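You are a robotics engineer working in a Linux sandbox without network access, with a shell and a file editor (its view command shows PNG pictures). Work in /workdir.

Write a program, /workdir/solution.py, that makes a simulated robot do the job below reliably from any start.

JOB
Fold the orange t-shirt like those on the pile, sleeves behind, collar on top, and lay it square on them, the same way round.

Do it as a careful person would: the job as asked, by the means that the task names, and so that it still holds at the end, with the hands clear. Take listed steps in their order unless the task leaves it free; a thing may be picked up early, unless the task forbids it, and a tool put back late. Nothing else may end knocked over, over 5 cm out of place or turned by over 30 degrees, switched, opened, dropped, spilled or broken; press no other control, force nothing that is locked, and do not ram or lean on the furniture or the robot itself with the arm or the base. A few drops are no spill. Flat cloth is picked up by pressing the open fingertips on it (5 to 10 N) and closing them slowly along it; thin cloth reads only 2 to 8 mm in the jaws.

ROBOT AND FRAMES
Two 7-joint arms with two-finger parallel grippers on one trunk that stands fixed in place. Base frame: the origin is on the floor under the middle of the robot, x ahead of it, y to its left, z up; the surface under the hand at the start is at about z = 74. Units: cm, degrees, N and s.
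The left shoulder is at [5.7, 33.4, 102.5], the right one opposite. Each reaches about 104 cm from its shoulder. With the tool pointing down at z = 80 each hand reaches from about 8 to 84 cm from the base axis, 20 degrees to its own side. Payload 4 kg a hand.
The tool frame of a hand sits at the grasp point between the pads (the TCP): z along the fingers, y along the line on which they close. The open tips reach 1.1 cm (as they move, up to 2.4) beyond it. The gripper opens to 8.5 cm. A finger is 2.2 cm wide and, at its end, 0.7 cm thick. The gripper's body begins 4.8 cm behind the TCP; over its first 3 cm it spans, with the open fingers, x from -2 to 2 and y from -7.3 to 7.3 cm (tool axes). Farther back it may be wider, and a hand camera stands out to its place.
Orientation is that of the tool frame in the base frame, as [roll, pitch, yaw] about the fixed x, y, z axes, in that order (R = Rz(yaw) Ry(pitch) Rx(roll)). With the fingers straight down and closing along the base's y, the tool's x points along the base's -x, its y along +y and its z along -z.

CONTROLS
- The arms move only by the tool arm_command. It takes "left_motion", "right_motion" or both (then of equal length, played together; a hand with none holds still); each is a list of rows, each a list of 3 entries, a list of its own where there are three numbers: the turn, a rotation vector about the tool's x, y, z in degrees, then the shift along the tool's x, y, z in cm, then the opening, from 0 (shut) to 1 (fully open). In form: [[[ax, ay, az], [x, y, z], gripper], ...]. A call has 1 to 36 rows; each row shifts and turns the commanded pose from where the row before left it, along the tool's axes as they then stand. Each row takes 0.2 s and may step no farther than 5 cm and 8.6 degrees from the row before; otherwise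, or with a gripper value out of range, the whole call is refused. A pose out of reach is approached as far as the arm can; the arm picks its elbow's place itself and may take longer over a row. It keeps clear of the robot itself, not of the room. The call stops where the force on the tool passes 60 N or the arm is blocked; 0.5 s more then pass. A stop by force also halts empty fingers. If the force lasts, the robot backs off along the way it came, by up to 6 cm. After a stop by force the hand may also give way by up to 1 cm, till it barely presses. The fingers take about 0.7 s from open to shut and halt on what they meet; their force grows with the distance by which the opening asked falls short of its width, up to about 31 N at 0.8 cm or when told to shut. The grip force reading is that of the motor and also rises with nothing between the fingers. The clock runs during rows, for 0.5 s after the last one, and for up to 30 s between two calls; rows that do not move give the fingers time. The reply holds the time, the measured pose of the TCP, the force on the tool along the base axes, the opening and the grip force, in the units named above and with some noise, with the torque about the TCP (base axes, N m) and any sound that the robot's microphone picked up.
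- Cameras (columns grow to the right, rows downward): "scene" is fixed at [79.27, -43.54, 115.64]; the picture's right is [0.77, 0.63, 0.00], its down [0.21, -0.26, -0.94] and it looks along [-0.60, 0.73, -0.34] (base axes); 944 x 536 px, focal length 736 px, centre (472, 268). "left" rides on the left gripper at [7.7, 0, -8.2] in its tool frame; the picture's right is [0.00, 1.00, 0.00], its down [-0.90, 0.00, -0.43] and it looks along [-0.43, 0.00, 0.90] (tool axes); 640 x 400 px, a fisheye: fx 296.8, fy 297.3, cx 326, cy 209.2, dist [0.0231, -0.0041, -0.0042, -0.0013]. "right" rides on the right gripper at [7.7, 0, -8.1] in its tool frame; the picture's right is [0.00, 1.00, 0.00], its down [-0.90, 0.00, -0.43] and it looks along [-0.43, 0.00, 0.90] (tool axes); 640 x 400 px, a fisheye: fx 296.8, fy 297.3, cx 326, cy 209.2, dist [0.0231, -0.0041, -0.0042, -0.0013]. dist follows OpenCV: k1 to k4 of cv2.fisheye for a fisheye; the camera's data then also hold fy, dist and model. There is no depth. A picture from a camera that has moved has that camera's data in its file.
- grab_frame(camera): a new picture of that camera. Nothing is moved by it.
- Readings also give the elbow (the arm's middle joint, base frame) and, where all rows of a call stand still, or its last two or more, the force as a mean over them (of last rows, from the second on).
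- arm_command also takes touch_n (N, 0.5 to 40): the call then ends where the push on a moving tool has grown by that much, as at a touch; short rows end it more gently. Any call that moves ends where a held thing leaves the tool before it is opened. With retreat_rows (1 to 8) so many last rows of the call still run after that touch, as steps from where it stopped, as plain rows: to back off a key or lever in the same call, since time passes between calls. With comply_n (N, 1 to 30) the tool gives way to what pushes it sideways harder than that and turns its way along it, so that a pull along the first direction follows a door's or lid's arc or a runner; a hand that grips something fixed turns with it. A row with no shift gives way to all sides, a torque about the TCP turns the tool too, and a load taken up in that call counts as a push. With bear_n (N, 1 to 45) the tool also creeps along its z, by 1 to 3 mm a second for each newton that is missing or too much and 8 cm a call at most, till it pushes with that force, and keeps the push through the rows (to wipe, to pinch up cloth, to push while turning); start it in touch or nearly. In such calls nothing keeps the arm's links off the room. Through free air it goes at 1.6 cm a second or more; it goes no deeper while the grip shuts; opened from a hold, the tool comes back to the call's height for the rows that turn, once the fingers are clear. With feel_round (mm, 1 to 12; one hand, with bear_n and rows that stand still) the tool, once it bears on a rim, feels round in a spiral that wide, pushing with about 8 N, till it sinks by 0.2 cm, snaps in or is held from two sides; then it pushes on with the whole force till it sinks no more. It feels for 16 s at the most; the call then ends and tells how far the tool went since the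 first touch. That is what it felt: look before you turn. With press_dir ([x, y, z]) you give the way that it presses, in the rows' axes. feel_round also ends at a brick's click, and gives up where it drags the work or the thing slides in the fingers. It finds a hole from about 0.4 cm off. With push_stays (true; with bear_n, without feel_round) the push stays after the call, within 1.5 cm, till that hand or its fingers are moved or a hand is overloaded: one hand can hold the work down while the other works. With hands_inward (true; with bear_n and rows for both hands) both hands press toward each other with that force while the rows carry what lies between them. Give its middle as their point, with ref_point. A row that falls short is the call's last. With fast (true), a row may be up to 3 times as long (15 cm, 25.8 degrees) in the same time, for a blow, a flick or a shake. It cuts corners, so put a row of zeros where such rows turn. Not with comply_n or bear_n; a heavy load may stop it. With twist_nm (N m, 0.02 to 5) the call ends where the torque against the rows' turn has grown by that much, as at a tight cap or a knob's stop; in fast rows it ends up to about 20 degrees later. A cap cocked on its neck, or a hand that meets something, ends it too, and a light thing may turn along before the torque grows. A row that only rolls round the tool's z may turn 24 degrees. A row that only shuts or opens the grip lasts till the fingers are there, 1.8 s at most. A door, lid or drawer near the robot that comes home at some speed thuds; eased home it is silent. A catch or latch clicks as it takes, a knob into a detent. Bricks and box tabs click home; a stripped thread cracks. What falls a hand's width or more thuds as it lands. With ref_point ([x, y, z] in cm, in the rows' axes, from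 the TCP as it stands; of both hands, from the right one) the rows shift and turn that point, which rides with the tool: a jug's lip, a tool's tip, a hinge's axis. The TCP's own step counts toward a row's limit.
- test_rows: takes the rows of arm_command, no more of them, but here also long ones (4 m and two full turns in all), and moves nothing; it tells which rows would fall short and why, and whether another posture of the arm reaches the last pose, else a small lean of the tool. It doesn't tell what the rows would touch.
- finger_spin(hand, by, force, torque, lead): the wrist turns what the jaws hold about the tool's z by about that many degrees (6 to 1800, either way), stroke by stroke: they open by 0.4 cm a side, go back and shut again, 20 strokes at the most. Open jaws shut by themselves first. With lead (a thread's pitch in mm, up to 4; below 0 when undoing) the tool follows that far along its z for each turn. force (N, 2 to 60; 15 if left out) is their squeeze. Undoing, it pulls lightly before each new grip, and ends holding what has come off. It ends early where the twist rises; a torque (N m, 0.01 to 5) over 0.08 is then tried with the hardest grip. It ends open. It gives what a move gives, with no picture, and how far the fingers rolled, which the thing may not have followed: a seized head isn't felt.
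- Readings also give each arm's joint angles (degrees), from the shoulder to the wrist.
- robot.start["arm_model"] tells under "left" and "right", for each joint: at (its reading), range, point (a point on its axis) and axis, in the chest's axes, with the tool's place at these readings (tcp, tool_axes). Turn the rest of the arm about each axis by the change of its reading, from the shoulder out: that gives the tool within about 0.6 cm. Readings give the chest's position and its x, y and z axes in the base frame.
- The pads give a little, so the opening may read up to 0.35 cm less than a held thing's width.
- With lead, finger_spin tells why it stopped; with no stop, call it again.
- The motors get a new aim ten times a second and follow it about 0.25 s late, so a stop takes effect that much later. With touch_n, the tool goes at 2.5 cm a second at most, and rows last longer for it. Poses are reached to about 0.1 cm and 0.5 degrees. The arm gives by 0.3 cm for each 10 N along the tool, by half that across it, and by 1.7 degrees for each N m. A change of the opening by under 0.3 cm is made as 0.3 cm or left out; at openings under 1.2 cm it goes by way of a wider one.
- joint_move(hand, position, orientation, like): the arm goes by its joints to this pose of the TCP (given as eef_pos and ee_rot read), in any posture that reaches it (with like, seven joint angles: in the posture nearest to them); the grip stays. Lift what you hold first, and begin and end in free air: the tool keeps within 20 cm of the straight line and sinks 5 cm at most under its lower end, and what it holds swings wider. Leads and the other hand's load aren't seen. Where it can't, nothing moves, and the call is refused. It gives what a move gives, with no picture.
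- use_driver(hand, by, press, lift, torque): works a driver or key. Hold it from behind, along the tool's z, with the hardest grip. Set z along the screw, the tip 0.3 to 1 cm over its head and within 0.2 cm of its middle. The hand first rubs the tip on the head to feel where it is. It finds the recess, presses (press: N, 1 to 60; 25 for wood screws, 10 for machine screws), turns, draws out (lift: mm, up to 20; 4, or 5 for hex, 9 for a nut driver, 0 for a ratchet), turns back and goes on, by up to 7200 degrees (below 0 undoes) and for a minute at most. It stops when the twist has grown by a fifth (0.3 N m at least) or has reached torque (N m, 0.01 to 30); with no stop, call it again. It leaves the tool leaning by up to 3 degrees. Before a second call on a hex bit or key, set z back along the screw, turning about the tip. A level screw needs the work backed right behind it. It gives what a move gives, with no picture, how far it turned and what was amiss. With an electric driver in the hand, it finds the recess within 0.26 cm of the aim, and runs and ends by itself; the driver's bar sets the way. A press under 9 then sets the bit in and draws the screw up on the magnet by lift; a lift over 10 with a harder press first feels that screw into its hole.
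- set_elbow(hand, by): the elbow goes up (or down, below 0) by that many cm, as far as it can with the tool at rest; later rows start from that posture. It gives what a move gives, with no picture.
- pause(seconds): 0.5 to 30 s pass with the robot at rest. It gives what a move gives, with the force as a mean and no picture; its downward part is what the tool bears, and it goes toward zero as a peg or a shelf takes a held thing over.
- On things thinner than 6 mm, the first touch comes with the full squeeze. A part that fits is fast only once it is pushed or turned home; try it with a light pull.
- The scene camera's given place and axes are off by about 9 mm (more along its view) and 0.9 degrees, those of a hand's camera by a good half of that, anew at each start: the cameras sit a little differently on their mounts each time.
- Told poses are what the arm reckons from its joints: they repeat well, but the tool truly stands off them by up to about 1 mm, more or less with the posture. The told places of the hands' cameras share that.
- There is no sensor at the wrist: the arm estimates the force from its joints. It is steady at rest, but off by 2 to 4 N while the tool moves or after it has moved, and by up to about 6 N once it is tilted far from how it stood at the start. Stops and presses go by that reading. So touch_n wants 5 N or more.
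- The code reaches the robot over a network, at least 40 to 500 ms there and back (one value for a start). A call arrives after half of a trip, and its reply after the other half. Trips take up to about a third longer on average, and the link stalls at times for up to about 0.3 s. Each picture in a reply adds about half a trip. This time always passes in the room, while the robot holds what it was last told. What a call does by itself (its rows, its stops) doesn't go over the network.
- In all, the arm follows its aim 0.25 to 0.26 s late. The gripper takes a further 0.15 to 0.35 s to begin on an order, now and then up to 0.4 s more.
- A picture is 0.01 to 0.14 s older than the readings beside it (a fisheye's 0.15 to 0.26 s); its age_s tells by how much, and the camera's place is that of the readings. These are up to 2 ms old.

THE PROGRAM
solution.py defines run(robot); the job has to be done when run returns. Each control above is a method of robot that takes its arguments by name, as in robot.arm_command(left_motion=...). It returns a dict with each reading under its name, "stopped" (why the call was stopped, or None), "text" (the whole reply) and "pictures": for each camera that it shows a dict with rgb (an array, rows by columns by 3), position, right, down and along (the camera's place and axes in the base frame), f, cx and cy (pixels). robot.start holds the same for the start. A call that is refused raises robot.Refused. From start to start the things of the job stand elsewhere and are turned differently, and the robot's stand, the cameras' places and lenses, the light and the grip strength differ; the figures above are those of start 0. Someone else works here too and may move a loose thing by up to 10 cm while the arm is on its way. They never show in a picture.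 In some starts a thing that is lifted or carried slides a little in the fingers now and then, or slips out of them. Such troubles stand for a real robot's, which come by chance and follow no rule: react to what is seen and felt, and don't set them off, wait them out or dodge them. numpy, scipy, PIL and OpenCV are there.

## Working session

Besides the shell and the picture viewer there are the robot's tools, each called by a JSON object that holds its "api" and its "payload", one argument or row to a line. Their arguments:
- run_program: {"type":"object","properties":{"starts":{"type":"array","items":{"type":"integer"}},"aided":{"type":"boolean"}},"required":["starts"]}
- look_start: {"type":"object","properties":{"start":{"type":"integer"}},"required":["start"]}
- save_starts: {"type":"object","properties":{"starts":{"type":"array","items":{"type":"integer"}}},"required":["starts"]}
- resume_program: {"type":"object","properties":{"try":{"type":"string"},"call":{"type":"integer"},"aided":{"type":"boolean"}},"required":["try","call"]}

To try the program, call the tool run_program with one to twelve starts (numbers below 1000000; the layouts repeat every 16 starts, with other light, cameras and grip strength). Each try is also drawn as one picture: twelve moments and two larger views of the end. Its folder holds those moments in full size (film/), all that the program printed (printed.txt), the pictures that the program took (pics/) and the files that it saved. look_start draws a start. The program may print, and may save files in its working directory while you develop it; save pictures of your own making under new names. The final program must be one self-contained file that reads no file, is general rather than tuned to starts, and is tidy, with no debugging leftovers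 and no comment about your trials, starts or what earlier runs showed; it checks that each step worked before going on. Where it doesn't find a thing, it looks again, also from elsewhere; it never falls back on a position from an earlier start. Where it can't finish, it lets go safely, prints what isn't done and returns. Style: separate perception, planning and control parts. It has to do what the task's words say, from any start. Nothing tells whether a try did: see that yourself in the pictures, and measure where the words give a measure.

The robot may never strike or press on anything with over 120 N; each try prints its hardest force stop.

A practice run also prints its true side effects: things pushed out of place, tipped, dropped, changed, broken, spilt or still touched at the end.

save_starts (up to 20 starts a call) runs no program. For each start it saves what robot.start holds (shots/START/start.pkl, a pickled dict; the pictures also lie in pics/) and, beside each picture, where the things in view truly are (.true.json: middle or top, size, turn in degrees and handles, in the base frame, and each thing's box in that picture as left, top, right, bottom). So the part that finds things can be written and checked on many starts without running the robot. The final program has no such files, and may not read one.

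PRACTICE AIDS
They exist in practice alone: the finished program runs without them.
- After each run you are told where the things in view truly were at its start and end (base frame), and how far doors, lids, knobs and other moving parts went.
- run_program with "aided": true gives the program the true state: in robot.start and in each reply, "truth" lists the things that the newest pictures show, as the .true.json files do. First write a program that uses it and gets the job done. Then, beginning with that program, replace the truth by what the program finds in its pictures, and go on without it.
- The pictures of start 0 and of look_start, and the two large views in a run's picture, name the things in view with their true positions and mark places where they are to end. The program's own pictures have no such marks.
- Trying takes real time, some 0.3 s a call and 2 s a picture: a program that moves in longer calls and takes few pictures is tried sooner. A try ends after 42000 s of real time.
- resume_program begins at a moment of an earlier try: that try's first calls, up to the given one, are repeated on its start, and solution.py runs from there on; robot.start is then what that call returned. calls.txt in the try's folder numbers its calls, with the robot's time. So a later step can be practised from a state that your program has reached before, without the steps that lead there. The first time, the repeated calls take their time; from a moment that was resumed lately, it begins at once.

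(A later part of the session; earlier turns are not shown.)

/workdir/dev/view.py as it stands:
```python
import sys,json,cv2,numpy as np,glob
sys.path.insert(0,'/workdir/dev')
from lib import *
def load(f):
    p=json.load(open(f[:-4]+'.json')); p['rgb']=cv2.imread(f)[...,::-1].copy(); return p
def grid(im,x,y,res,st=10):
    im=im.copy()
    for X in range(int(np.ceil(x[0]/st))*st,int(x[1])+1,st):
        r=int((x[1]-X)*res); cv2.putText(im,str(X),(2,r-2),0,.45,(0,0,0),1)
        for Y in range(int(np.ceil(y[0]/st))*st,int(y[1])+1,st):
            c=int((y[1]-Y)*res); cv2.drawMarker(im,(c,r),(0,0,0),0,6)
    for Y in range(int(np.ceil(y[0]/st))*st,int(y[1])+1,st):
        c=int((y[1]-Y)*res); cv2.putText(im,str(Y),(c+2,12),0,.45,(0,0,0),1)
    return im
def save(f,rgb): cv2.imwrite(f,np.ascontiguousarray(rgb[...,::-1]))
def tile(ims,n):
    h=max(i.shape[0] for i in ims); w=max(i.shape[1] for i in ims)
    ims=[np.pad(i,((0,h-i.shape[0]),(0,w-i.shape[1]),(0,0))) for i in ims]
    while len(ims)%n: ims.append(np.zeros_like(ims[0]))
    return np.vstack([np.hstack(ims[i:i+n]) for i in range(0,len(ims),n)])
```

```bash
cd /workdir && cat src/d_control.py dev/wrap.py dev/x2.py dev/mk.py dev/logs.sh dev/tops.py
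```

```text
# ----------------------------------------------------------------- control

def choose_posture(arm, path, flips):
    """The flip of the hand (0 or 180) and the first posture with which the
    arm keeps farthest from its joints' ends along a path."""
    poses = [path[0]]
    for goal in path[1:]:
        start, count = poses[-1], (steps_between(poses[-1], goal, 5.0) + 1) // 2
        poses += [start.toward(goal, (k + 1) / count) for k in range(count)]
    best = None
    for flip, swivel in product(flips, (-10, -35, 15)):
        first = joints = arm.posture(poses[0].shifted(yaw=poses[0].yaw + flip), swivel)
        score = np.inf
        for pose in poses:
            joints = arm.solve(joints, pose.shifted(yaw=pose.yaw + flip))
            score = min(score, arm.slack(joints) - 0.03 * abs(np.degrees(joints[2]) + 15))
        if best is None or score > best[0] + 0.5:
            best = score, flip, first
    return best[1:]


def elbow_room(poses):
    """The shift of the left hand, and against it of the right one, that parts hands which are close."""
    gap = poses["left"].xy - poses["right"].xy
    return unit(gap) * np.clip(25 - np.linalg.norm(gap), 0, 7)


class Body:
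    """Moves the two hands and takes their pictures."""

    def __init__(self, robot):
        self.robot = robot
        self.reading = robot.start
        self.arms = {hand: Arm(robot.start, hand) for hand in HANDS}
        self.pose = {hand: Pose.from_reading(robot.start, hand) for hand in HANDS}
        self.flip = dict.fromkeys(HANDS, 0)
        self.mounts = dict.fromkeys(HANDS, np.zeros(6))

    def width(self, hand):
        return self.reading[hand + "_width"]

    def rows(self, way, stride):
        """The rows for a list of {hand: pose}, and the poses that they end in."""
        hands = [hand for hand in HANDS if any(hand in goals for goals in way)]
        rows, now = {hand: [] for hand in hands}, dict(self.pose)
        for goals in way:
            goals = {hand: goals.get(hand, now[hand]) for hand in hands}
            count = max(steps_between(now[hand], goals[hand], stride) for hand in hands)
            for hand, goal in goals.items():
                poses = [now[hand].toward(goal, k / count) for k in range(count + 1)]
                for here, there in zip(poses, poses[1:]):
                    axes = here.shifted(yaw=here.yaw + self.flip[hand]).axes
                    turned = there.shifted(yaw=there.yaw + self.flip[hand]).axes
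                    rows[hand].append([np.degrees(turn_vector(axes.T @ turned)).tolist(),
                                       (axes.T @ (there.tcp - here.tcp)).tolist(),
                                       float(np.clip(there.grip, 0, 1))])
                now[hand] = goal
        return rows, now

    def measured(self, hand, like):
        pose = Pose.from_reading(self.reading, hand, like.yaw + self.flip[hand], like.grip)
        return pose.shifted(yaw=pose.yaw - self.flip[hand])

    def move(self, way, stride=4.5, **options):
        """Runs through a list of {hand: pose}; tells whether the hands arrived."""
        rows, goal = self.rows(way, stride)
        for first in range(0, max(map(len, rows.values())), 36):
            self.reading = self.robot.arm_command(
                **{hand + "_motion": own[first:first + 36] for hand, own in rows.items()}, **options)
            if self.reading["stopped"] or "out of reach" in self.reading["text"]:
                break
        arrived = True
        for hand in rows:
            real = self.measured(hand, goal[hand])
            off = np.linalg.norm(real.tip - goal[hand].tip)
            if self.reading["stopped"] or off > 1.0 or abs(real.yaw - goal[hand].yaw) > 4:
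                arrived, goal[hand] = False, real
        self.pose = goal
        return arrived

    def travel(self, paths, flips):
        """Brings each hand to the first pose of its path, in a posture that suits the rest."""
        waiting, refusals = list(paths), 0
        while waiting:
            hand = waiting.pop(0)
            pose = paths[hand][0]
            flip, joints = choose_posture(self.arms[hand], paths[hand], flips)
            turn = Rotation.from_matrix(pose.shifted(yaw=pose.yaw + flip).axes)
            try:
                self.reading = self.robot.joint_move(
                    hand=hand, position=pose.tcp.tolist(), like=np.degrees(joints).tolist(),
                    orientation=turn.as_euler("xyz", degrees=True).tolist())
            except self.robot.Refused as refusal:
                refusals += 1
                if refusals > 2:
                    raise Trouble(f"the {hand} hand finds no way to its work") from refusal
                waiting.append(hand)
                continue
            self.flip[hand] = flip
            self.pose[hand] = pose.shifted(grip=self.pose[hand].grip)

    def go(self, way, stride=4.5):
        if not self.move(way, stride):
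            raise Trouble(self.reading["stopped"] or "the hands fell short of their way")

    def detour(self, goals):
        """A way to the goals on which the hands keep clear of each other."""
        middle = {hand: self.pose[hand].toward(goals[hand], 0.5) for hand in HANDS}
        room = max(elbow_room(self.pose), elbow_room(goals), key=np.linalg.norm)
        height = max(pose.z for pose in middle.values())
        return [{hand: self.arms[hand].eased(replace(middle[hand].shifted(sign * room), z=height))
                 for hand, sign in SIGN.items()}, goals]

    def photos(self):
        """A photo from each hand, once both have come to rest."""
        self.move([self.pose] * 2)
        return [Photo(hand, self.robot.grab_frame(camera=hand)["pictures"][hand], self.mounts[hand])
                for hand in HANDS]

    def holds(self):
        return all(self.width(hand) > 0.1 for hand in HANDS)

    def approach(self, carry):
        """Brings the open hands over their pinches."""
        stand, hover = ({hand: self.arms[hand].eased(pose, carry.free) for hand, pose in poses.items()} for poses in (
            {hand: over(self.pose[hand].xy, self.pose[hand].z - TABLE, carry.grips[hand].yaw, 1) for hand in HANDS},
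            {hand: carry.grips[hand].shifted(0.3 * sign * elbow_room(carry.grips), 13, grip=1) for hand, sign in SIGN.items()}))
        self.travel({hand: [stand[hand], hover[hand], carry.grips[hand]] + [poses[hand] for poses in carry.way]
                     for hand in HANDS}, carry.flips)
        self.go(self.detour(hover))

    def pinch(self, grips):
        self.go([{hand: pose.shifted(up=4) for hand, pose in grips.items()}] * 3)
        self.go([grips, grips, {hand: pose.shifted(grip=0) for hand, pose in grips.items()}], 2.0)

    def let_go(self, away, free=None):
        """Opens the fingers a little, draws them off the cloth and lifts them."""
        self.move([{hand: self.arms[hand].eased(self.pose[hand].shifted(out * away[hand], up, grip=grip), free)
                    for hand in HANDS}
                   for out, up, grip in ((0.75, 0, 0.22), (1.5, 0, 0.45), (1.9, 0.5, 0.45), (2.2, 1, 0.45), (2.5, 9, 0.45))])


class Job:
    """The steps of the job, each with a look before it and a check after it."""

    def __init__(self, robot):
        self.body = Body(robot)
        self.planner = Planner(self.body.arms)
        self.table = self.pile = self.pile_top = None
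        self.step = "finding the shirt and the pile"

    def survey(self):
        """Aligns the cameras and finds the table and the pile."""
        photos = []
        for offset in (0, -9, 9):
            views = self.planner.survey(offset)
            self.body.travel({hand: [poses[hand] for poses in views] for hand in HANDS}, (0,))
            for poses in views:
                self.body.go([poses])
                photos += self.body.photos()
            try:
                self.body.mounts = mount_errors(photos)
                self.table = find_table(photos)
                self.pile, self.pile_top = find_pile(photos, self.table)
                return photos
            except Trouble as trouble:
                failure = trouble
        raise failure

    def look(self, finder, centre, photos=()):
        """What the finder makes of views round a place; looks from elsewhere where it fails."""
        photos = list(photos)
        for offset in ([None] if photos else []) + [(0, 0), (-7, -6), (3, 8)]:
            if offset:
                self.body.go(self.body.detour(self.planner.view(centre + offset, self.body.pose)))
                photos += self.body.photos()
            try:
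                return finder(photos, self.table, self.pile)
            except Trouble as trouble:
                failure = trouble
        raise failure

    def carry(self, seen, finder, plan):
        """Pinches the shirt as seen and carries it as planned; looks anew where it moved or a pinch missed."""
        body = self.body
        for attempt in range(4):
            if attempt:
                seen = self.look(finder, seen.shape.centre)
            carry = plan(seen)
            body.approach(carry)
            if has_moved(seen.shape, body.photos(), self.table, self.pile):
                continue
            body.pinch({hand: pose.shifted(up=-0.1 * attempt) for hand, pose in carry.grips.items()})
            if body.holds():
                body.go(carry.way, carry.stride)
                if not body.holds():
                    raise Trouble("the shirt slipped from the fingers")
                body.let_go(carry.away, carry.free)
                return
            body.let_go(dict.fromkeys(HANDS, np.zeros(2)), carry.free)
        raise Trouble("the fingers get no hold of the cloth")

    def look_at_pile(self):
        views = self.planner.pile_view(self.pile)
        self.body.go(self.body.detour({hand: pose.shifted(yaw=wrapped(pose.yaw, self.body.pose[hand].yaw))
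                                       for hand, pose in views.items()}))
        return self.body.photos()

    def do(self):
        planner = self.planner
        photos = self.survey()
        heap = self.look(find_heap, np.array([self.table.near + 18, 0]), photos)
        place, width = planner.workplace(self.table, self.pile), self.pile.width + 1
        middle = place.at(0, 20)

        self.step = "laying the shirt flat"
        self.carry(heap, find_heap, lambda seen: planner.lay_out(seen, place, width / 2))
        find_sheet = partial(find_flat, near_from=22)
        sheet = self.look(find_sheet, middle)

        self.step = "folding the second side in"
        self.carry(sheet, find_sheet, lambda seen: planner.fold_side(seen, self.table, -width / 2))
        find_strip = partial(find_flat, near_from=5)
        strip = self.look(find_strip, middle)

        self.step = "folding the shirt in half"
        self.carry(strip, find_strip, planner.fold_in_half)
        self.pile, self.pile_top = find_pile(self.look_at_pile(), self.table)
        parcel = self.look(find_parcel, place.at(0, 31))

        self.step = "laying the shirt on the pile"
        self.carry(parcel, find_parcel, lambda seen: planner.stack(seen, self.pile, self.pile_top))
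        self.last = self.look_at_pile()
def _px(p): return ((np.array([MAP_X,MAP_Y])-np.asarray(p)[...,:2])/CELL)[...,::-1]
def _save(tag,photos,z,c,hx,hy,k=1,lines=()):
    im=TopView(photos,z).rgb.astype(np.uint8); o=_px(np.array(c)+[hx,hy]).round()
    M=np.array([[k,0,-k*o[0]],[0,k,-k*o[1]]],float); im=cv2.warpAffine(im,M,(int(2*hy/CELL*k),int(2*hx/CELL*k)),flags=cv2.INTER_CUBIC)
    for L in lines: cv2.polylines(im,[((_px(L)-o)*k).round().astype(np.int32)],True,(0,255,0),1)
    cv2.imwrite(f'top_{tag}.png',im[...,::-1])
def r1(*v): return np.round(np.hstack(v),1).tolist()
class Job2(Job):
    n=0
    def look(self,finder,centre,photos=()):
        keep=[]
        def f(ph,*a): keep[:]=ph; return finder(ph,*a)
        try: s=Job.look(self,f,centre,photos)
        finally:
            tag='habcefgijk'[self.n]; self.n+=1; _save(tag,keep,74.8,centre,27,32)
        if isinstance(s,Heap): say(tag,'heap',r1(s.hem.origin,s.hem.angle,s.sleeve),self.table,'pile',r1(self.pile.frame.origin,self.pile.frame.angle,self.pile.width,self.pile.length,self.pile_top))
        if isinstance(s,Flat): say(tag,'flat',r1(s.frame.origin,s.frame.angle),'len,rough',r1(s.length,s.roughness),'sides',r1(s.sides(4),s.sides(40)),'hem',r1(s.hem.angle-s.frame.angle-90),'area',round(s.shape.area))
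        if isinstance(s,Parcel): say(tag,'parcel',r1(s.box.frame.origin,s.box.frame.angle,s.box.width,s.box.length),'area',round(s.shape.area))
        self.body.robot.tr(tag); return s
_pinch=Body.pinch
def pinch2(self,g): _pinch(self,g); say('pinch call',self.robot.n,[(self.width(h),self.reading[h+'_force'][2]) for h in HANDS],self.flip)
Body.pinch=pinch2
_let=Body.let_go
def let2(self,*a):
    say('let go call',self.robot.n,[self.width(h) for h in HANDS]); _let(self,*a)
Body.let_go=let2
_moved=has_moved
def has_moved(*a):
    m=_moved(*a)
    if m: say('MOVED')
    return m
def finish(job):
    R=job.body.robot; _save('d',job.last,79.5,job.pile.frame.origin,16,16,2.5,[job.pile.corners]); R.grab_frame(camera='scene'); R.tr('end')
    if 'shirt' in R.truth:
        p=R.truth['pile']; t=R.truth['shirt']; f=Frame(np.array(p['centre'][:2]),p['yaw']+90)
        say('RESULT pile err',r1(f.local(job.pile.frame.origin),wrapped(job.pile.frame.angle-f.angle)),'centre',r1(f.local(t['centre'][:2])),'neck',r1(f.local(t['neck'][:2])),'corners',[r1(f.local(c[:2])) for c in t['corners']],'own',[r1(f.local(c[:2]),c[2]) for c in t['own_corners']],'top',t['top_z'],'t',job.body.reading['t'])
def run(robot):
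    try:
        setup(variant(robot,VARIANTS)); job=Job2(Spy(robot)); job.do(); finish(job)
    except Exception:
        import traceback; say(traceback.format_exc())
def setup(V):
    global STACK,SPREAD,HALF,DRAPE
    SPREAD=[1,2,3][V%3]; HALF=[(1.8,.55,4.5),(1.4,.65,4.9)][V//3%2]; STACK=[(1.2,.5),(1.9,.6)][V//6]
    DRAPE=[lambda L:[(L-2,L+1.5),(L+3,L+1),(L+3,L-3),(L-3,L-6),(L-10,11),(6,5),(2,2)],
           lambda L:[(L-2,L+1.5),(L+2.5,L+1),(L+1,L-1.5),(L-3,L-3.5),(L-9,14.5),(7,9),(3.5,4.5),(2,2)],
           lambda L:[(L-2,L+1.5),(L+5,L+1),(L+5,L-3.5),(L-1,14),(L-8,8),(7,4),(2,2)],
           lambda L:[(L-2,L+1.5),(L+1,L+1),(L+.5,L-2),(L-3,L-4.5),(L-9,13),(7,7.5),(3.5,3.5),(2,2)]][V%4]
    say('V',V,SPREAD,HALF,STACK,V%4)
"""mk.py exp.py start start ... : builds solution.py with a table from scene f to the index of the start"""
import sys,pickle,glob
st=[int(a) for a in sys.argv[2:]]
T={}
for i,s in enumerate(st):
    P=pickle.load(open(f'/workdir/shots/{s}/start.pkl','rb'))['pictures']; k=str([float(v) for c in ('scene','left') for v in P[c]['position']]); assert k not in T,(k,s); T[k]=i
open('/workdir/solution.py','w').write(''.join(open(f).read() for f in sorted(glob.glob('/workdir/src/[a-d]_*.py')))+open('/workdir/dev/dbg.py').read()+open('/workdir/dev/wrap.py').read()+f'\nVARIANTS={T}\n'+open(sys.argv[1]).read())
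for d in $(ls -d /workdir/runs/$1_* | sort -t t -k3 -n); do echo "== ${d##*/} $(grep -E '^V' $d/log.txt)"; grep -E "${2:-RESULT|Trouble|Error|NOTE|MOVED|REFUSED}" $d/log.txt | grep -v TRUTH | grep -v '^  ' | cut -c1-${3:-300}; done
import sys; sys.path.insert(0,'/workdir/dev')
from view import *
import re,os
run,tag=sys.argv[1],sys.argv[2]; n=int(sys.argv[3]) if len(sys.argv)>3 else 4; w=int(sys.argv[4]) if len(sys.argv)>4 else 440
ds=sorted(glob.glob(f'/workdir/runs/{run}_*'),key=lambda d:int(re.search(r'start(\d+)',d).group(1)))
ims=[]
for i,d in enumerate(ds):
    for t in tag.split(','):
        f=glob.glob(d+f'/**/top_{t}.png',recursive=True)
        im=cv2.imread(f[0]) if f else np.zeros((100,100,3),np.uint8)
        im=cv2.resize(im,(w,int(w*im.shape[0]/im.shape[1])),interpolation=cv2.INTER_AREA); cv2.putText(im,f"{i}:s{re.search(r'start(.*)',d).group(1)} {t}",(25,18),0,.6,(0,0,255),2); ims.append(im)
cv2.imwrite('/tmp/a.png',tile(ims,n))
```

```bash
cd /workdir && cat src/b_see.py
```

```text
# -------------------------------------------------------------- perception

CELL = 1 / 6                # the size of a pixel in a top view
MAP_X, MAP_Y = 100.0, 60.0  # the far left corner of a top view
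MAP_SHAPE = (540, 720)


def places(pixels):
    """Places on the table for (column, row) pixels of a top view."""
    return np.array([MAP_X, MAP_Y]) - CELL * np.asarray(pixels, float)[..., ::-1]


GRID = places(np.stack(np.meshgrid(np.arange(MAP_SHAPE[1]), np.arange(MAP_SHAPE[0])), -1))


def balanced(rgb):
    """A hand camera's picture without its colour cast, judged by the dark gripper at its foot."""
    foot = np.float32(rgb[-70:, 100:-100]).reshape(-1, 3)
    gripper = foot[foot.sum(1) <= np.percentile(foot.sum(1), 35)].mean(0) / [1.06, 1.0, 0.94] + 1e-3
    return np.float32(rgb * np.clip(gripper.mean() / gripper, 0.8, 1.25))


class Photo:
    """A fisheye picture from a hand's camera."""

    def __init__(self, hand, picture, mount_error):
        self.hand, self.rgb = hand, balanced(picture["rgb"])
        self.told_position = np.array(picture["position"])
        self.told_axes = Rotation.from_matrix(
            np.array([picture[axis] for axis in ("right", "down", "along")]).T).as_matrix()
        self.focal = np.array([picture["f"], picture["fy"]])
        self.centre = np.array([picture["cx"], picture["cy"]])
        self.distortion = np.r_[1.0, picture["dist"]]
        self.remount(mount_error)

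    def remount(self, error):
        """Corrects the camera's pose by a shift and a turn along its own axes."""
        self.position = self.told_position + self.told_axes @ error[:3]
        self.axes = self.told_axes @ turn_matrix(np.radians(error[3:]))

    def sight(self, points, z):
        """The lines of sight to places at height z, in the camera's axes."""
        return (np.concatenate([points, np.full_like(points[..., :1], z)], -1) - self.position) @ self.axes

    def top_view(self, z):
        """The picture as laid on the plane at height z, and how well it shows each place."""
        sight = self.sight(GRID, z)
        aside = np.hypot(sight[..., 0], sight[..., 1]) + 1e-9
        angle = np.arctan2(aside, sight[..., 2])
        radius = angle * np.polynomial.polynomial.polyval(angle ** 2, self.distortion)
        across, down = sight[..., 0] * radius / aside, sight[..., 1] * radius / aside
        columns, rows = (self.centre[k] + self.focal[k] * along for k, along in enumerate((across, down)))
        image = cv2.remap(self.rgb, columns.astype(np.float32), rows.astype(np.float32), cv2.INTER_LINEAR)
        clear_of_fingers = (down < 0.08) | ((np.abs(across) < 0.22) & (down < 0.5))
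        usable = (rows > 2) & (radius < 0.98) & clear_of_fingers
        feather = np.minimum(cv2.distanceTransform(np.uint8(usable), cv2.DIST_L2, 3) * CELL / 2, 1)
        steepness = (self.position[2] - z) / np.linalg.norm(sight, axis=-1)
        return image, feather ** 0.1 * steepness


def matched_sights(photos):
    """Pairs of lines of sight (photo, line, photo, line) that show the same spot."""
    sift, spots = cv2.SIFT_create(contrastThreshold=0.012), []
    for photo in photos:
        image, quality = photo.top_view(TABLE)
        usable = cv2.erode(np.uint8(quality > 0.6), np.ones((13, 13)))
        found, looks = sift.detectAndCompute(np.uint8(image.mean(-1).clip(0, 255)), usable)
        spots.append((places([spot.pt for spot in found]), looks) if len(found) > 1 else None)
    pairs = []
    for first, second in combinations(range(len(photos)), 2):
        if spots[first] is None or spots[second] is None:
            continue
        (here, own), (there, other) = spots[first], spots[second]
        for best, next_best in cv2.BFMatcher().knnMatch(own, other, k=2):
            one, two = here[best.queryIdx], there[best.trainIdx]
            if best.distance < 0.7 * next_best.distance and np.linalg.norm(one - two) < 6:
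                pairs.append((first, unit(photos[first].sight(one, TABLE)),
                              second, unit(photos[second].sight(two, TABLE))))
    return pairs


def mount_errors(photos):
    """How each camera sits on its mount: so that lines of sight to the same spot meet."""
    pairs = matched_sights(photos)
    if len(pairs) < 60:
        raise Trouble("the pictures have too little in common to align the cameras")
    first, one, second, two = map(np.array, zip(*pairs))

    def gaps(errors):
        for photo in photos:
            photo.remount(errors.reshape(2, 6)[HANDS.index(photo.hand)])
        position, axes = np.array([p.position for p in photos]), np.array([p.axes for p in photos])
        ray, other = np.einsum("nij,nj->ni", axes[first], one), np.einsum("nij,nj->ni", axes[second], two)
        base = position[second] - position[first]
        normal = np.cross(ray, other)
        normal /= np.linalg.norm(normal, axis=1)[:, None] + 1e-9
        return np.r_[(base * normal).sum(1) / 0.12, errors / 0.6]

    errors = np.zeros(12)
    for scale in (5.0, 1.0):
        errors = optimize.least_squares(gaps, errors, loss="cauchy", f_scale=scale).x
    return dict(zip(HANDS, errors.reshape(2, 6)))


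def disc(radius):
    size = 2 * round(radius / CELL) + 1
    return cv2.getStructuringElement(cv2.MORPH_ELLIPSE, (size, size))


def pieces(mask, least):
    """The connected parts of a mask with at least that area, largest first."""
    labels, count = ndimage.label(cv2.morphologyEx(np.uint8(mask), cv2.MORPH_OPEN, disc(0.35)))
    areas = np.bincount(labels.ravel(), minlength=count + 1)[1:] * CELL ** 2
    return [labels == k + 1 for k in np.argsort(-areas) if areas[k] >= least]


class TopView:
    """Photos merged on a level plane, each place from the steepest view of it."""

    def __init__(self, photos, z):
        images, qualities = map(np.array, zip(*(photo.top_view(z) for photo in photos)))
        weights = qualities[..., None] ** 30
        self.quality = qualities.max(0)
        self.seen = self.quality > 0.4
        self.rgb = np.float32((images * weights).sum(0) / (weights.sum(0) + 1e-30))
        red, green, blue = cv2.split(cv2.GaussianBlur(self.rgb, (0, 0), 0.8) + 1)
        self.warmth = (red - blue) / (red + blue)
        least = np.maximum(0.06, 0.4 * cv2.dilate(self.warmth, disc(0.5)))
        self.orange = self.seen & (self.warmth > least) & (red > 0.9 * green)

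    def shows(self, mask):
        return self.seen[ndimage.binary_dilation(mask, iterations=3)].all()


class Shape:
    """A piece of cloth as seen from above."""

    def __init__(self, mask):
        self.plain, self.mask = mask, ndimage.binary_fill_holes(mask)
        self.points = GRID[self.mask]
        self.centre = self.points.mean(0)
        self.area = len(self.points) * CELL ** 2

    def extent(self, frame, start=-np.inf, end=np.inf):
        """How far it reaches to the frame's right, between two values of b."""
        a, b = frame.local(self.points).T
        within = a[(b >= start) & (b <= end)]
        if not len(within):
            raise Trouble("the shirt is not where it should be")
        return within.max()

    def edge(self, frame, start, end):
        """Its edge on the frame's right as a frame, and how far that is from straight."""
        b = np.arange(start, end, 0.5) + 0.25
        a = np.array([self.extent(frame, at - 0.25, at + 0.25) for at in b])
        misses = np.abs(a - np.polyval(stats.siegelslopes(a, b)[:2], b))
        fitting = misses <= max(0.5, np.median(misses))
        slope, offset = np.polyfit(b[fitting], a[fitting], 1)
        line = Frame(frame.at(offset + slope * b.mean(), b.mean()), frame.angle - np.degrees(np.arctan(slope)))
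        return line, np.abs(a - offset - slope * b).max()

    def tip(self, angle, depth=1.5):
        """Its farthest point in a direction, centred on the last bit of cloth."""
        frame = Frame(self.centre, angle)
        a, b = frame.local(self.points).T
        return frame.at(a[b > b.max() - depth].mean(), b.max())

    def box(self, angle):
        """The rectangle along its straight edges; the collar lies toward angle."""
        frame = Frame(self.centre, angle)
        for _ in range(3):
            right, ahead, left, back = (self.extent(frame.turned(turn)) for turn in (0, 90, 180, 270))
            sides = [self.edge(frame, -back + 2, ahead - 4)[0],
                     self.edge(frame.turned(180), -ahead + 4, back - 2)[0].turned(-180)]
            foot = self.edge(frame.turned(-90), -left + 3, right - 3)[0].turned(90)
            frame = Frame(frame.origin, np.mean([line.angle for line in (*sides, foot)]))
        right, left = (frame.local(side.origin)[0] for side in sides)
        back, ahead = frame.local(foot.origin)[1], self.extent(frame.turned(90))
        return Box(Frame(frame.at((right + left) / 2, (ahead + back) / 2), frame.angle), right - left, ahead - back)


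@dataclass
class Box:
    """A folded shirt: its middle, with the collar ahead, and its size."""
    frame: Frame
    width: float
    length: float

    @property
    def corners(self):
        return self.frame.at(np.array([1, 1, -1, -1]) * self.width / 2, np.array([1, -1, -1, 1]) * self.length / 2)

    def covers(self, margin):
        return (np.abs(self.frame.local(GRID)) < [self.width / 2 + margin, self.length / 2 + margin]).all(-1)


@dataclass
class Table:
    """The table's near and right edges."""
    near: float
    right: float

    @property
    def mask(self):
        return (GRID[..., 0] > self.near + 0.2) & (GRID[..., 1] > self.right - 1)


def find_table(photos):
    """The edges are where the blue of the table top falls off along a whole line."""
    view = TopView(photos, TABLE)
    tops = pieces(view.seen & (view.warmth < -0.08), 400)
    if not tops:
        raise Trouble("the table is not in view")
    row, column = np.median(np.nonzero(tops[0]), axis=1).astype(int)
    blue = np.where(view.seen, view.rgb[..., 2] + 5, np.nan)

    def first_fall(band, start):
        """The first row after start across which the band grows darker."""
        falls = np.nan_to_num(band[6:] / band[:-6], nan=1.0)
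        found = np.flatnonzero(np.median(falls, axis=1)[start:] < 0.75)
        if not len(found):
            raise Trouble("the table's edge is not in view")
        return start + found[0] + 6

    right = first_fall(blue[int(30 / CELL):int(70 / CELL)].T, column)
    near = first_fall(blue[:, right - int(50 / CELL):right], row)
    return Table(*places([right, near]))


def printed_shirts(view, table):
    """The folded shirts that lie wholly in view with their print up, each with the middle of its print."""
    found = []
    for mask in pieces(view.orange & table.mask, 150):
        shape = Shape(mask)
        size = cv2.minAreaRect(np.float32(shape.points))[1]
        if shape.area < 0.8 * size[0] * size[1] or max(size) > 36 or not view.shows(shape.mask):
            continue
        inner = cv2.erode(np.uint8(shape.mask), disc(1.0)) > 0
        pale = inner & (view.warmth < 0.65 * np.median(view.warmth[inner]))
        if 15 < pale.sum() * CELL ** 2 < 0.3 * shape.area:
            found.append((shape, GRID[pale].mean(0)))
    return found


def find_pile(photos, table):
    """The pile's top shirt and its height, from all the photos that show the whole of it."""
    guess = TABLE + 3
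    sightings = [(photo, shape, motif) for photo in photos
                 for shape, motif in printed_shirts(TopView([photo], guess), table)]
    if not sightings:
        raise Trouble("the pile is not in view")
    rough = max((shape for _, shape, _ in sightings), key=lambda shape: shape.centre[0])
    whole, gram, moment = [], np.zeros((3, 3)), np.zeros(3)
    for photo, shape, motif in sightings:
        if np.linalg.norm(shape.centre - rough.centre) < 7:
            ray = unit(np.r_[motif, guess] - photo.position)
            across = np.eye(3) - np.outer(ray, ray)
            whole, gram, moment = whole + [photo], gram + across, moment + across @ photo.position
    if np.linalg.eigvalsh(gram)[0] < 0.05:
        raise Trouble("the pile is not seen from two sides")
    motif = np.linalg.solve(gram, moment)
    common = np.all([TopView([photo], motif[2] - 0.7).orange for photo in whole], 0)
    top = Shape(pieces(common & ndimage.binary_dilation(rough.mask, iterations=20), 0)[0])
    return top.box(bearing(top.centre - motif[:2])), motif[2]


def find_shirt(view, table, pile):
    """The outline of the loose shirt on the table."""
    masks = pieces(view.orange & table.mask & ~pile.covers(0.6), 200)
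    if not masks or not view.shows(masks[0]):
        raise Trouble("the loose shirt is not wholly in view")
    return Shape(masks[0])


def has_moved(shape, photos, table, pile):
    """Whether close-up photos disagree with an outline seen before."""
    view = TopView(photos, TABLE + 1)
    differs = (shape.plain & (view.warmth < 0.02)) | (~shape.mask & (view.warmth > 0.15))
    differs &= (view.quality > 0.78) & table.mask & ~pile.covers(4)
    return cv2.morphologyEx(np.uint8(differs), cv2.MORPH_OPEN, disc(0.8)).sum() * CELL ** 2 > 8


@dataclass
class Heap:
    """The shirt as it was left: its lower part is turned over the chest at a slant.
    hem is the corner on top, facing along its side edge; sleeve is the bare sleeve's tip."""
    shape: Shape
    hem: Frame
    sleeve: np.ndarray


def longest_crease(view, shape):
    """The longest straight dark line inside a shape."""
    grey = cv2.GaussianBlur(view.rgb[..., 1], (0, 0), 0.8)
    darkness = cv2.morphologyEx(grey, cv2.MORPH_BLACKHAT, disc(0.8)) / (grey + 20)
    inner = cv2.erode(np.uint8(shape.mask), disc(1.0)) > 0
    dark = inner & (darkness > np.percentile(darkness[inner], 88))
    points, weights = GRID[dark], darkness[dark]
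    best = 0, None
    for angle in range(180):
        counts, edges = np.histogram(points @ heading(angle - 90), np.arange(-120, 120, 0.2))
        counts = np.convolve(counts, np.ones(3), "same")
        if counts.max() > best[0]:
            best = counts.max(), Frame(heading(angle - 90) * (edges[counts.argmax()] + 0.1), angle)
    line = best[1]
    for _ in range(3):
        a, b = line.local(points).T
        near = np.abs(a) < 0.5
        slope, offset = np.polyfit(b[near], a[near], 1, w=weights[near])
        line = Frame(line.at(offset, 0), line.angle - np.degrees(np.arctan(slope)))
    return line, len(np.unique(b[near].round()))


def find_heap(photos, table, pile):
    view = TopView(photos, TABLE + 1)
    shape = find_shirt(view, table, pile)
    line, length = longest_crease(view, shape)
    if length < 14:
        raise Trouble("the shirt shows no turned-over side edge")
    if line.local(shape.centre)[0] > 0:
        line = line.turned(180)
    corner = line.at(0, shape.extent(line.turned(90), 0.1, 0.5))
    return Heap(shape, Frame(corner, line.angle), shape.tip(line.angle + 196))


@dataclass
class Flat:
    """The shirt face down. The frame starts at the back of the neck and runs to the hem;
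    far and near are the side edges, and roughness is how far they are from straight."""
    shape: Shape
    frame: Frame
    far: Frame
    near: Frame
    hem: Frame
    roughness: float

    @property
    def length(self):
        return self.frame.local(self.frame.crossing(self.hem))[1]

    def sides(self, b):
        """Where the near and the far edge lie at some distance from the neck."""
        level = Frame(self.frame.at(0, b), self.frame.angle + 90)
        return [self.frame.local(level.crossing(edge))[0] for edge in (self.near, self.far)]


def find_flat(photos, table, pile, near_from):
    """The shirt as laid, with its far side folded; its near edge is straight from b = near_from on."""
    shape = find_shirt(TopView(photos, TABLE + 0.5), table, pile)
    frame = Frame(shape.centre, LAY_DIRECTION)
    for _ in range(2):
        top, bottom = -shape.extent(frame.turned(-90)), shape.extent(frame.turned(90))
        far, far_roughness = shape.edge(frame, top + 6, bottom - 4)
        frame = Frame(shape.centre, far.angle)
    middle = Frame(far.at(-pile.width / 2 - 0.5, 0), far.angle)
    a, b = middle.local(shape.points).T
    tips = []
    for side in (-1, 1):
        own = (a * side > 2) & (a * side < 9)
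        tips.append(shape.points[own & (b < b[own].min(initial=np.inf) + 0.4)])
    if not all(map(len, tips)):
        raise Trouble("the collar is not to be seen")
    neck = (tips[0].mean(0) + tips[1].mean(0)) / 2 + (COLLAR_RISE - 0.25) * far.ahead
    frame = Frame(neck, far.angle)
    length = shape.extent(frame.turned(90))
    near, near_roughness = shape.edge(frame.turned(180), -length + 3, -near_from)
    hem, hem_roughness = shape.edge(frame.turned(90), -frame.local(far.origin)[0] + 2,
                                    -frame.local(near.origin)[0] - 2)
    return Flat(shape, frame, far, near.turned(-180), hem, max(far_roughness, near_roughness, hem_roughness))


@dataclass
class Parcel:
    """The folded shirt."""
    shape: Shape
    box: Box


def find_parcel(photos, table, pile):
    shape = find_shirt(TopView(photos, TABLE + 1.2), table, pile)
    return Parcel(shape, shape.box(LAY_DIRECTION))
```

```bash
cd /workdir && bash dev/logs.sh 013 'RESULT|Trouble|Error|MOVED|pinch|let go|flat|parcel' 330; python3 dev/tops.py 013 a,b,c,d 8 240
```

```text
== 013_start0 V 0 1 (1.8, 0.55, 4.5) (1.2, 0.5) 0
pinch call 22 [(0.25, -0.4), (0.25, 5.3)] {'left': 0, 'right': 0}
let go call 24 [0.25, 0.25]
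a flat [47.5, -19.0, 90.2] len,rough [40.8, 0.8] sides [-14.6, 9.2, -16.3, 9.2] hem [3.4] area 1096
pinch call 37 [(0.19, 3.5), (0.25, 6.4)] {'left': 0, 'right': 180}
let go call 38 [0.19, 0.25]
b flat [46.6, -19.0, 90.5] len,rough [41.1, 0.7] sides [-9.6, 9.2, -8.9, 9.2] hem [3.7] area 774
pinch call 51 [(0.43, 4.8), (0.37, 4.5)] {'left': 0, 'right': 0}
let go call 52 [0.43, 0.37]
c parcel [46.1, 12.9, 85.7, 18.7, 22.1] area 406
pinch call 69 [(0.59, 10.2), (0.65, 9.0)] {'left': 0, 'right': 0}
let go call 71 [0.56, 0.53]
RESULT pile err [-0.1, -0.3, 0.7] centre [0.4, -1.4] neck [1.1, 9.8] corners [[-9.3, -10.8], [9.9, -10.9], [10.8, 7.6], [-9.8, 7.9]] own [[-2.3, 5.9, 79.1], [2.8, 8.0, 79.2], [0.1, 6.1, 79.4], [-1.4, 2.6, 79.7]] top 81.7 t 170.4
== 013_start1 V 1 2 (1.8, 0.55, 4.5) (1.2, 0.5) 1
pinch call 22 [(0.24, 1.4), (0.24, 4.2)] {'left': 0, 'right': 0}
let go call 24 [0.24, 0.24]
a flat [47.9, -18.3, 89.9] len,rough [38.1, 0.6] sides [-12.5, 9.7, -17.0, 9.7] hem [8.3] area 961
pinch call 37 [(0.2, 6.0), (0.0, 7.1)] {'left': 0, 'right': 180}
let go call 37 [0.2, 0.0]
b flat [46.1, -18.2, 89.7] len,rough [37.9, 0.8] sides [-14.1, 10.1, -15.3, 10.1] hem [8.3] area 955
pinch call 50 [(0.24, 6.3), (0.15, 11.8)] {'left': 0, 'right': 180}
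let go call 51 [0.2, 0.15]
c flat [45.8, -17.9, 90.8] len,rough [37.9, 1.6] sides [-10.6, 9.8, -9.4, 9.8] hem [9.3] area 755
pinch call 64 [(0.36, 2.1), (0.41, 4.9)] {'left': 0, 'right': 0}
let go call 65 [0.36, 0.41]
e parcel [45.4, 11.8, 88.1, 20.1, 24.1] area 452
pinch call 82 [(0.65, 7.8), (0.48, 9.2)] {'left': 0, 'right': 0}
let go call 84 [0.59, 0.36]
RESULT pile err [-0.1, -0.2, 0.5] centre [0.4, -0.8] neck [0.7, 12.1] corners [[10.8, -10.1], [12.4, 10.2], [-10.4, 8.9], [-9.6, -12.1]] own [[-3.8, 2.8, 79.1], [5.6, 5.5, 78.5], [5.4, 6.4, 78.3], [-6.1, 1.5, 79.3]] top 81.4 t 183.7
== 013_start2 V 2 3 (1.8, 0.55, 4.5) (1.2, 0.5) 2
pinch call 22 [(0.25, -0.3), (0.2, 6.1)] {'left': 0, 'right': 0}
let go call 24 [0.25, 0.2]
a flat [48.5, -21.1, 90.4] len,rough [41.2, 0.7] sides [-14.5, 8.8, -16.9, 8.8] hem [5.7] area 1068
pinch call 37 [(0.2, 4.0), (0.2, 5.4)] {'left': 0, 'right': 180}
let go call 38 [0.2, 0.2]
b flat [48.4, -21.1, 91.4] len,rough [41.6, 1.1] sides [-11.2, 8.8, -9.2, 8.8] hem [6.9] area 801
pinch call 51 [(0.47, 3.5), (0.2, 3.9)] {'left': 0, 'right': 0}
let go call 52 [0.47, 0.2]
c parcel [47.6, 11.5, 83.2, 19.5, 23.1] area 414
pinch call 69 [(0.72, 11.1), (0.55, 8.9)] {'left': 0, 'right': 0}
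let go call 71 [0.68, 0.53]
RESULT pile err [-0.1, -0.2, 0.8] centre [-0.5, -1.5] neck [0.2, 9.2] corners [[-9.7, -11.5], [9.5, -10.8], [10.9, 8.4], [-10.8, 7.5]] own [[-3.3, 5.4, 79.0], [0.8, 9.1, 79.1], [-1.9, 3.8, 79.5], [-6.9, -0.5, 79.4]] top 81.6 t 181.3
== 013_start3 V 3 1 (1.4, 0.65, 4.9) (1.2, 0.5) 3
pinch call 22 [(0.25, -1.4), (0.19, 5.1)] {'left': 0, 'right': 0}
let go call 24 [0.25, 0.19]
a flat [47.3, -20.2, 88.6] len,rough [40.9, 0.8] sides [-15.1, 8.1, -17.2, 8.1] hem [4.0] area 1077
pinch call 37 [(0.19, 4.1), (0.25, 6.5)] {'left': 0, 'right': 180}
let go call 38 [0.19, 0.25]
b flat [47.3, -20.2, 90.5] len,rough [41.0, 0.9] sides [-9.3, 8.3, -9.1, 8.3] hem [3.2] area 740
pinch call 51 [(0.47, 2.9), (0.31, 3.9)] {'left': 0, 'right': 0}
let go call 52 [0.43, 0.31]
c parcel [46.9, 9.9, 91.2, 18.6, 21.4] area 391
pinch call 69 [(0.65, 12.2), (0.59, 8.9)] {'left': 0, 'right': 0}
let go call 71 [0.56, 0.53]
RESULT pile err [-0.1, 0.4, 0.6] centre [0.1, -0.8] neck [-0.4, 9.9] corners [[-8.6, -10.7], [9.3, -9.7], [10.7, 8.5], [-9.3, 8.5]] own [[-0.9, 7.4, 79.3], [2.4, 10.2, 78.8], [-1.3, 5.8, 80.2], [-6.9, -1.2, 79.7]] top 81.9 t 159.1
== 013_start4 V 4 2 (1.4, 0.65, 4.9) (1.2, 0.5) 0
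pinch call 22 [(0.24, -0.5), (0.2, 3.5)] {'left': 0, 'right': 0}
let go call 24 [0.24, 0.2]
a flat [48.0, -20.2, 87.0] len,rough [40.5, 0.8] sides [-14.3, 9.5, -15.7, 9.5] hem [6.0] area 1023
pinch call 37 [(0.24, 4.3), (0.2, 4.9)] {'left': 0, 'right': 180}
let go call 38 [0.24, 0.2]
b flat [48.0, -20.2, 88.8] len,rough [40.7, 0.8] sides [-9.8, 9.4, -9.5, 9.4] hem [5.2] area 783
pinch call 51 [(0.2, 5.4), (0.41, 3.1)] {'left': 0, 'right': 0}
let go call 52 [0.2, 0.41]
c parcel [48.5, 11.2, 90.8, 20.4, 23.4] area 432
pinch call 69 [(0.69, 10.7), (0.64, 7.1)] {'left': 0, 'right': 0}
let go call 71 [0.64, 0.56]
RESULT pile err [-0.1, -0.2, 0.4] centre [-0.1, -1.2] neck [0.3, 10.1] corners [[-9.4, -11.5], [9.6, -10.7], [10.9, 9.2], [-11.7, 7.1]] own [[-3.6, 5.7, 79.1], [2.2, 8.0, 78.9], [-0.4, 6.6, 79.2], [-2.4, 4.5, 79.3]] top 81.4 t 182.3
== 013_start5 V 5 3 (1.4, 0.65, 4.9) (1.2, 0.5) 1
pinch call 22 [(0.25, -0.6), (0.25, 4.1)] {'left': 0, 'right': 0}
let go call 24 [0.25, 0.25]
a flat [45.7, -11.4, 91.4] len,rough [37.5, 1.2] sides [-14.2, 9.2, -15.0, 9.2] hem [7.2] area 885
pinch call 37 [(0.28, 3.0), (0.31, 8.2)] {'left': 0, 'right': 180}
let go call 38 [0.28, 0.31]
b flat [45.9, -11.0, 94.6] len,rough [37.2, 1.0] sides [-10.2, 9.7, -6.9, 9.7] hem [6.1] area 702
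pinch call 51 [(0.0, 0.0), (0.28, 4.3)] {'left': 0, 'right': 0}
let go call 51 [0.0, 0.28]
c flat [46.4, -12.0, 95.1] len,rough [37.9, 1.4] sides [-10.9, 9.5, -7.7, 9.5] hem [6.3] area 735
pinch call 64 [(0.0, 1.6), (0.64, 4.1)] {'left': 0, 'right': 0}
let go call 64 [0.0, 0.64]
e flat [46.8, -12.7, 95.6] len,rough [38.2, 2.3] sides [-11.0, 9.5, -7.9, 9.5] hem [6.4] area 750
pinch call 77 [(0.2, 0.9), (0.81, 7.0)] {'left': 0, 'right': 0}
let go call 78 [0.2, 0.67]
f parcel [43.9, 15.2, 98.8, 20.0, 22.9] area 429
pinch call 95 [(0.53, 10.6), (0.73, 6.8)] {'left': 0, 'right': 0}
let go call 97 [0.45, 0.64]
RESULT pile err [-0.1, 0.3, 0.1] centre [-0.0, -0.9] neck [0.9, 10.3] corners [[-10.1, -10.1], [8.6, -10.8], [12.1, 9.2], [-10.4, 8.4]] own [[-0.9, 6.0, 79.7], [4.9, 7.0, 78.7], [5.4, 5.8, 79.3], [-5.4, 3.2, 80.2]] top 81.9 t 207.0
== 013_start6 V 6 1 (1.8, 0.55, 4.5) (1.9, 0.6) 2
pinch call 22 [(0.25, 0.8), (0.25, 6.1)] {'left': 0, 'right': 0}
let go call 24 [0.25, 0.25]
a flat [43.9, -19.5, 90.0] len,rough [39.7, 0.5] sides [-13.4, 9.6, -17.1, 9.6] hem [5.6] area 1057
pinch call 37 [(0.22, 3.7), (0.22, 7.9)] {'left': 0, 'right': 180}
let go call 38 [0.22, 0.22]
b flat [43.6, -19.5, 91.6] len,rough [39.9, 0.6] sides [-9.5, 10.0, -9.0, 10.0] hem [5.9] area 778
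pinch call 51 [(0.32, 3.8), (0.36, 4.5)] {'left': 0, 'right': 0}
let go call 52 [0.32, 0.36]
c parcel [42.2, 10.4, 91.1, 21.1, 21.6] area 426
pinch call 69 [(0.68, 7.9), (0.79, 8.8)] {'left': 0, 'right': 0}
let go call 71 [0.65, 0.72]
RESULT pile err [-0.2, -0.3, 0.9] centre [0.7, -2.2] neck [1.6, 9.5] corners [[-8.8, -11.8], [10.2, -11.8], [11.7, 7.3], [-9.6, 7.9]] own [[-2.2, 4.5, 79.1], [6.1, 5.8, 79.0], [-0.4, 4.9, 79.6], [-0.3, 0.2, 79.3]] top 82.0 t 198.2
== 013_start7 V 7 2 (1.8, 0.55, 4.5) (1.9, 0.6) 3
pinch call 22 [(0.25, 2.3), (0.19, 5.4)] {'left': 0, 'right': 0}
let go call 24 [0.25, 0.25]
a flat [44.2, -18.1, 90.9] len,rough [37.8, 0.6] sides [-12.3, 10.0, -16.2, 10.0] hem [7.1] area 958
pinch call 37 [(0.19, 2.9), (0.28, 7.8)] {'left': 0, 'right': 180}
let go call 38 [0.19, 0.28]
b flat [43.7, -17.9, 92.1] len,rough [37.7, 1.1] sides [-8.7, 10.1, -9.3, 10.1] hem [7.8] area 731
pinch call 51 [(0.0, 6.0), (0.4, 6.1)] {'left': 0, 'right': 0}
let go call 51 [0.0, 0.4]
c flat [43.2, -18.4, 92.4] len,rough [37.0, 1.4] sides [-9.1, 10.6, -8.6, 10.6] hem [6.7] area 721
pinch call 64 [(0.25, 6.4), (0.65, 5.7)] {'left': 0, 'right': 0}
let go call 65 [0.19, 0.56]
e parcel [43.2, 10.9, 90.8, 19.5, 22.8] area 411
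pinch call 82 [(0.81, 11.7), (0.71, 10.5)] {'left': 0, 'right': 0}
let go call 84 [0.71, 0.65]
RESULT pile err [-0.2, -0.1, 0.7] centre [0.3, -0.9] neck [2.1, 12.1] corners [[9.4, -11.5], [12.3, 10.1], [-10.0, 10.8], [-8.8, -11.9]] own [[-2.3, 1.4, 79.1], [3.4, 4.3, 79.4], [-1.2, 6.2, 78.3], [-1.6, 6.0, 78.6]] top 81.4 t 222.5
== 013_start8 V 8 3 (1.8, 0.55, 4.5) (1.9, 0.6) 0
pinch call 22 [(0.24, 1.5), (0.19, 4.1)] {'left': 0, 'right': 0}
let go call 24 [0.24, 0.19]
a flat [45.0, -18.2, 90.9] len,rough [38.2, 0.7] sides [-13.8, 9.4, -16.1, 9.4] hem [6.3] area 974
pinch call 37 [(0.19, 5.3), (0.19, 5.7)] {'left': 0, 'right': 180}
let go call 38 [0.19, 0.19]
b flat [44.7, -17.8, 93.8] len,rough [38.0, 0.9] sides [-9.8, 10.6, -7.2, 10.6] hem [5.6] area 748
pinch call 51 [(0.19, 5.0), (0.36, 4.2)] {'left': 0, 'right': 0}
let go call 52 [0.19, 0.31]
c parcel [43.6, 11.8, 89.0, 20.5, 23.8] area 446
pinch call 69 [(0.67, 13.9), (0.77, 6.1)] {'left': 0, 'right': 0}
let go call 71 [0.53, 0.72]
RESULT pile err [-0.1, 0.6, -0.4] centre [0.4, -1.5] neck [0.4, 10.3] corners [[-9.1, -10.5], [10.2, -10.8], [11.2, 9.5], [-10.3, 7.5]] own [[-5.5, 5.9, 79.4], [3.1, 4.5, 79.1], [3.3, 5.7, 78.6], [-4.6, 0.2, 79.0]] top 82.6 t 162.1
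== 013_start9 V 9 1 (1.4, 0.65, 4.9) (1.9, 0.6) 1
pinch call 22 [(0.25, 0.4), (0.22, 4.6)] {'left': 0, 'right': 0}
let go call 24 [0.25, 0.22]
a flat [42.8, -21.1, 90.5] len,rough [41.7, 0.5] sides [-14.4, 9.7, -16.0, 9.7] hem [2.9] area 1128
pinch call 37 [(0.22, 4.5), (0.25, 3.0)] {'left': 0, 'right': 180}
let go call 38 [0.22, 0.25]
b flat [42.4, -21.2, 91.4] len,rough [42.1, 0.4] sides [-9.4, 9.7, -9.1, 9.7] hem [3.5] area 808
pinch call 51 [(0.4, 2.8), (0.36, 3.9)] {'left': 0, 'right': 0}
let go call 52 [0.4, 0.36]
c parcel [41.8, 10.2, 93.6, 19.1, 21.0] area 390
pinch call 69 [(0.86, 9.8), (0.65, 9.0)] {'left': 0, 'right': 0}
let go call 71 [0.79, 0.61]
RESULT pile err [-0.2, -0.2, 0.2] centre [-0.1, -2.3] neck [-0.5, 8.5] corners [[-10.0, -12.0], [9.4, -11.8], [10.5, 8.0], [-10.2, 7.0]] own [[-3.2, 5.2, 80.1], [2.8, 7.3, 79.2], [-1.3, 3.7, 80.2], [-5.5, 0.7, 79.8]] top 81.9 t 183.1
== 013_start10 V 10 2 (1.4, 0.65, 4.9) (1.9, 0.6) 2
pinch call 22 [(0.25, 0.7), (0.2, 0.4)] {'left': 0, 'right': 0}
let go call 24 [0.25, 0.25]
a flat [50.8, -13.3, 88.6] len,rough [40.1, 1.3] sides [-16.9, 7.2, -17.3, 7.2] hem [5.3] area 1012
pinch call 37 [(0.25, 3.8), (0.2, 5.2)] {'left': 0, 'right': 180}
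let go call 38 [0.25, 0.2]
b flat [50.2, -13.2, 89.4] len,rough [40.3, 1.6] sides [-9.4, 7.2, -9.7, 7.2] hem [5.6] area 696
pinch call 51 [(0.48, 4.9), (0.28, 3.1)] {'left': 0, 'right': 0}
let go call 52 [0.45, 0.28]
c parcel [49.2, 16.3, 87.1, 17.4, 20.8] area 344
pinch call 69 [(0.84, 8.4), (0.81, 6.7)] {'left': 0, 'right': 0}
let go call 71 [0.76, 0.76]
RESULT pile err [-0.2, 0.5, 0.6] centre [-0.0, -1.6] neck [0.9, 9.2] corners [[8.2, -11.5], [10.5, 8.5], [-8.9, 6.8], [-7.9, -11.7]] own [[-0.9, 5.0, 79.5], [2.9, 6.7, 79.8], [-2.5, 3.9, 81.0], [-3.3, 0.9, 79.0]] top 82.7 t 195.3
== 013_start11 V 11 3 (1.4, 0.65, 4.9) (1.9, 0.6) 3
pinch call 22 [(0.22, -1.0), (0.18, 4.2)] {'left': 0, 'right': 0}
let go call 24 [0.22, 0.22]
a flat [51.9, -18.0, 89.7] len,rough [37.8, 0.6] sides [-13.5, 10.2, -15.2, 10.2] hem [7.4] area 966
pinch call 37 [(0.18, 3.9), (0.0, 6.2)] {'left': 0, 'right': 180}
let go call 37 [0.18, 0.0]
b flat [51.4, -17.7, 91.1] len,rough [37.7, 0.7] sides [-15.4, 10.4, -12.8, 10.4] hem [6.8] area 953
pinch call 50 [(0.22, 6.7), (0.15, 9.6)] {'left': 0, 'right': 180}
<run_path>.Trouble: stopped in row 3 (right hand): the held thing left the tool; the commanded pose is now the measured one
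```

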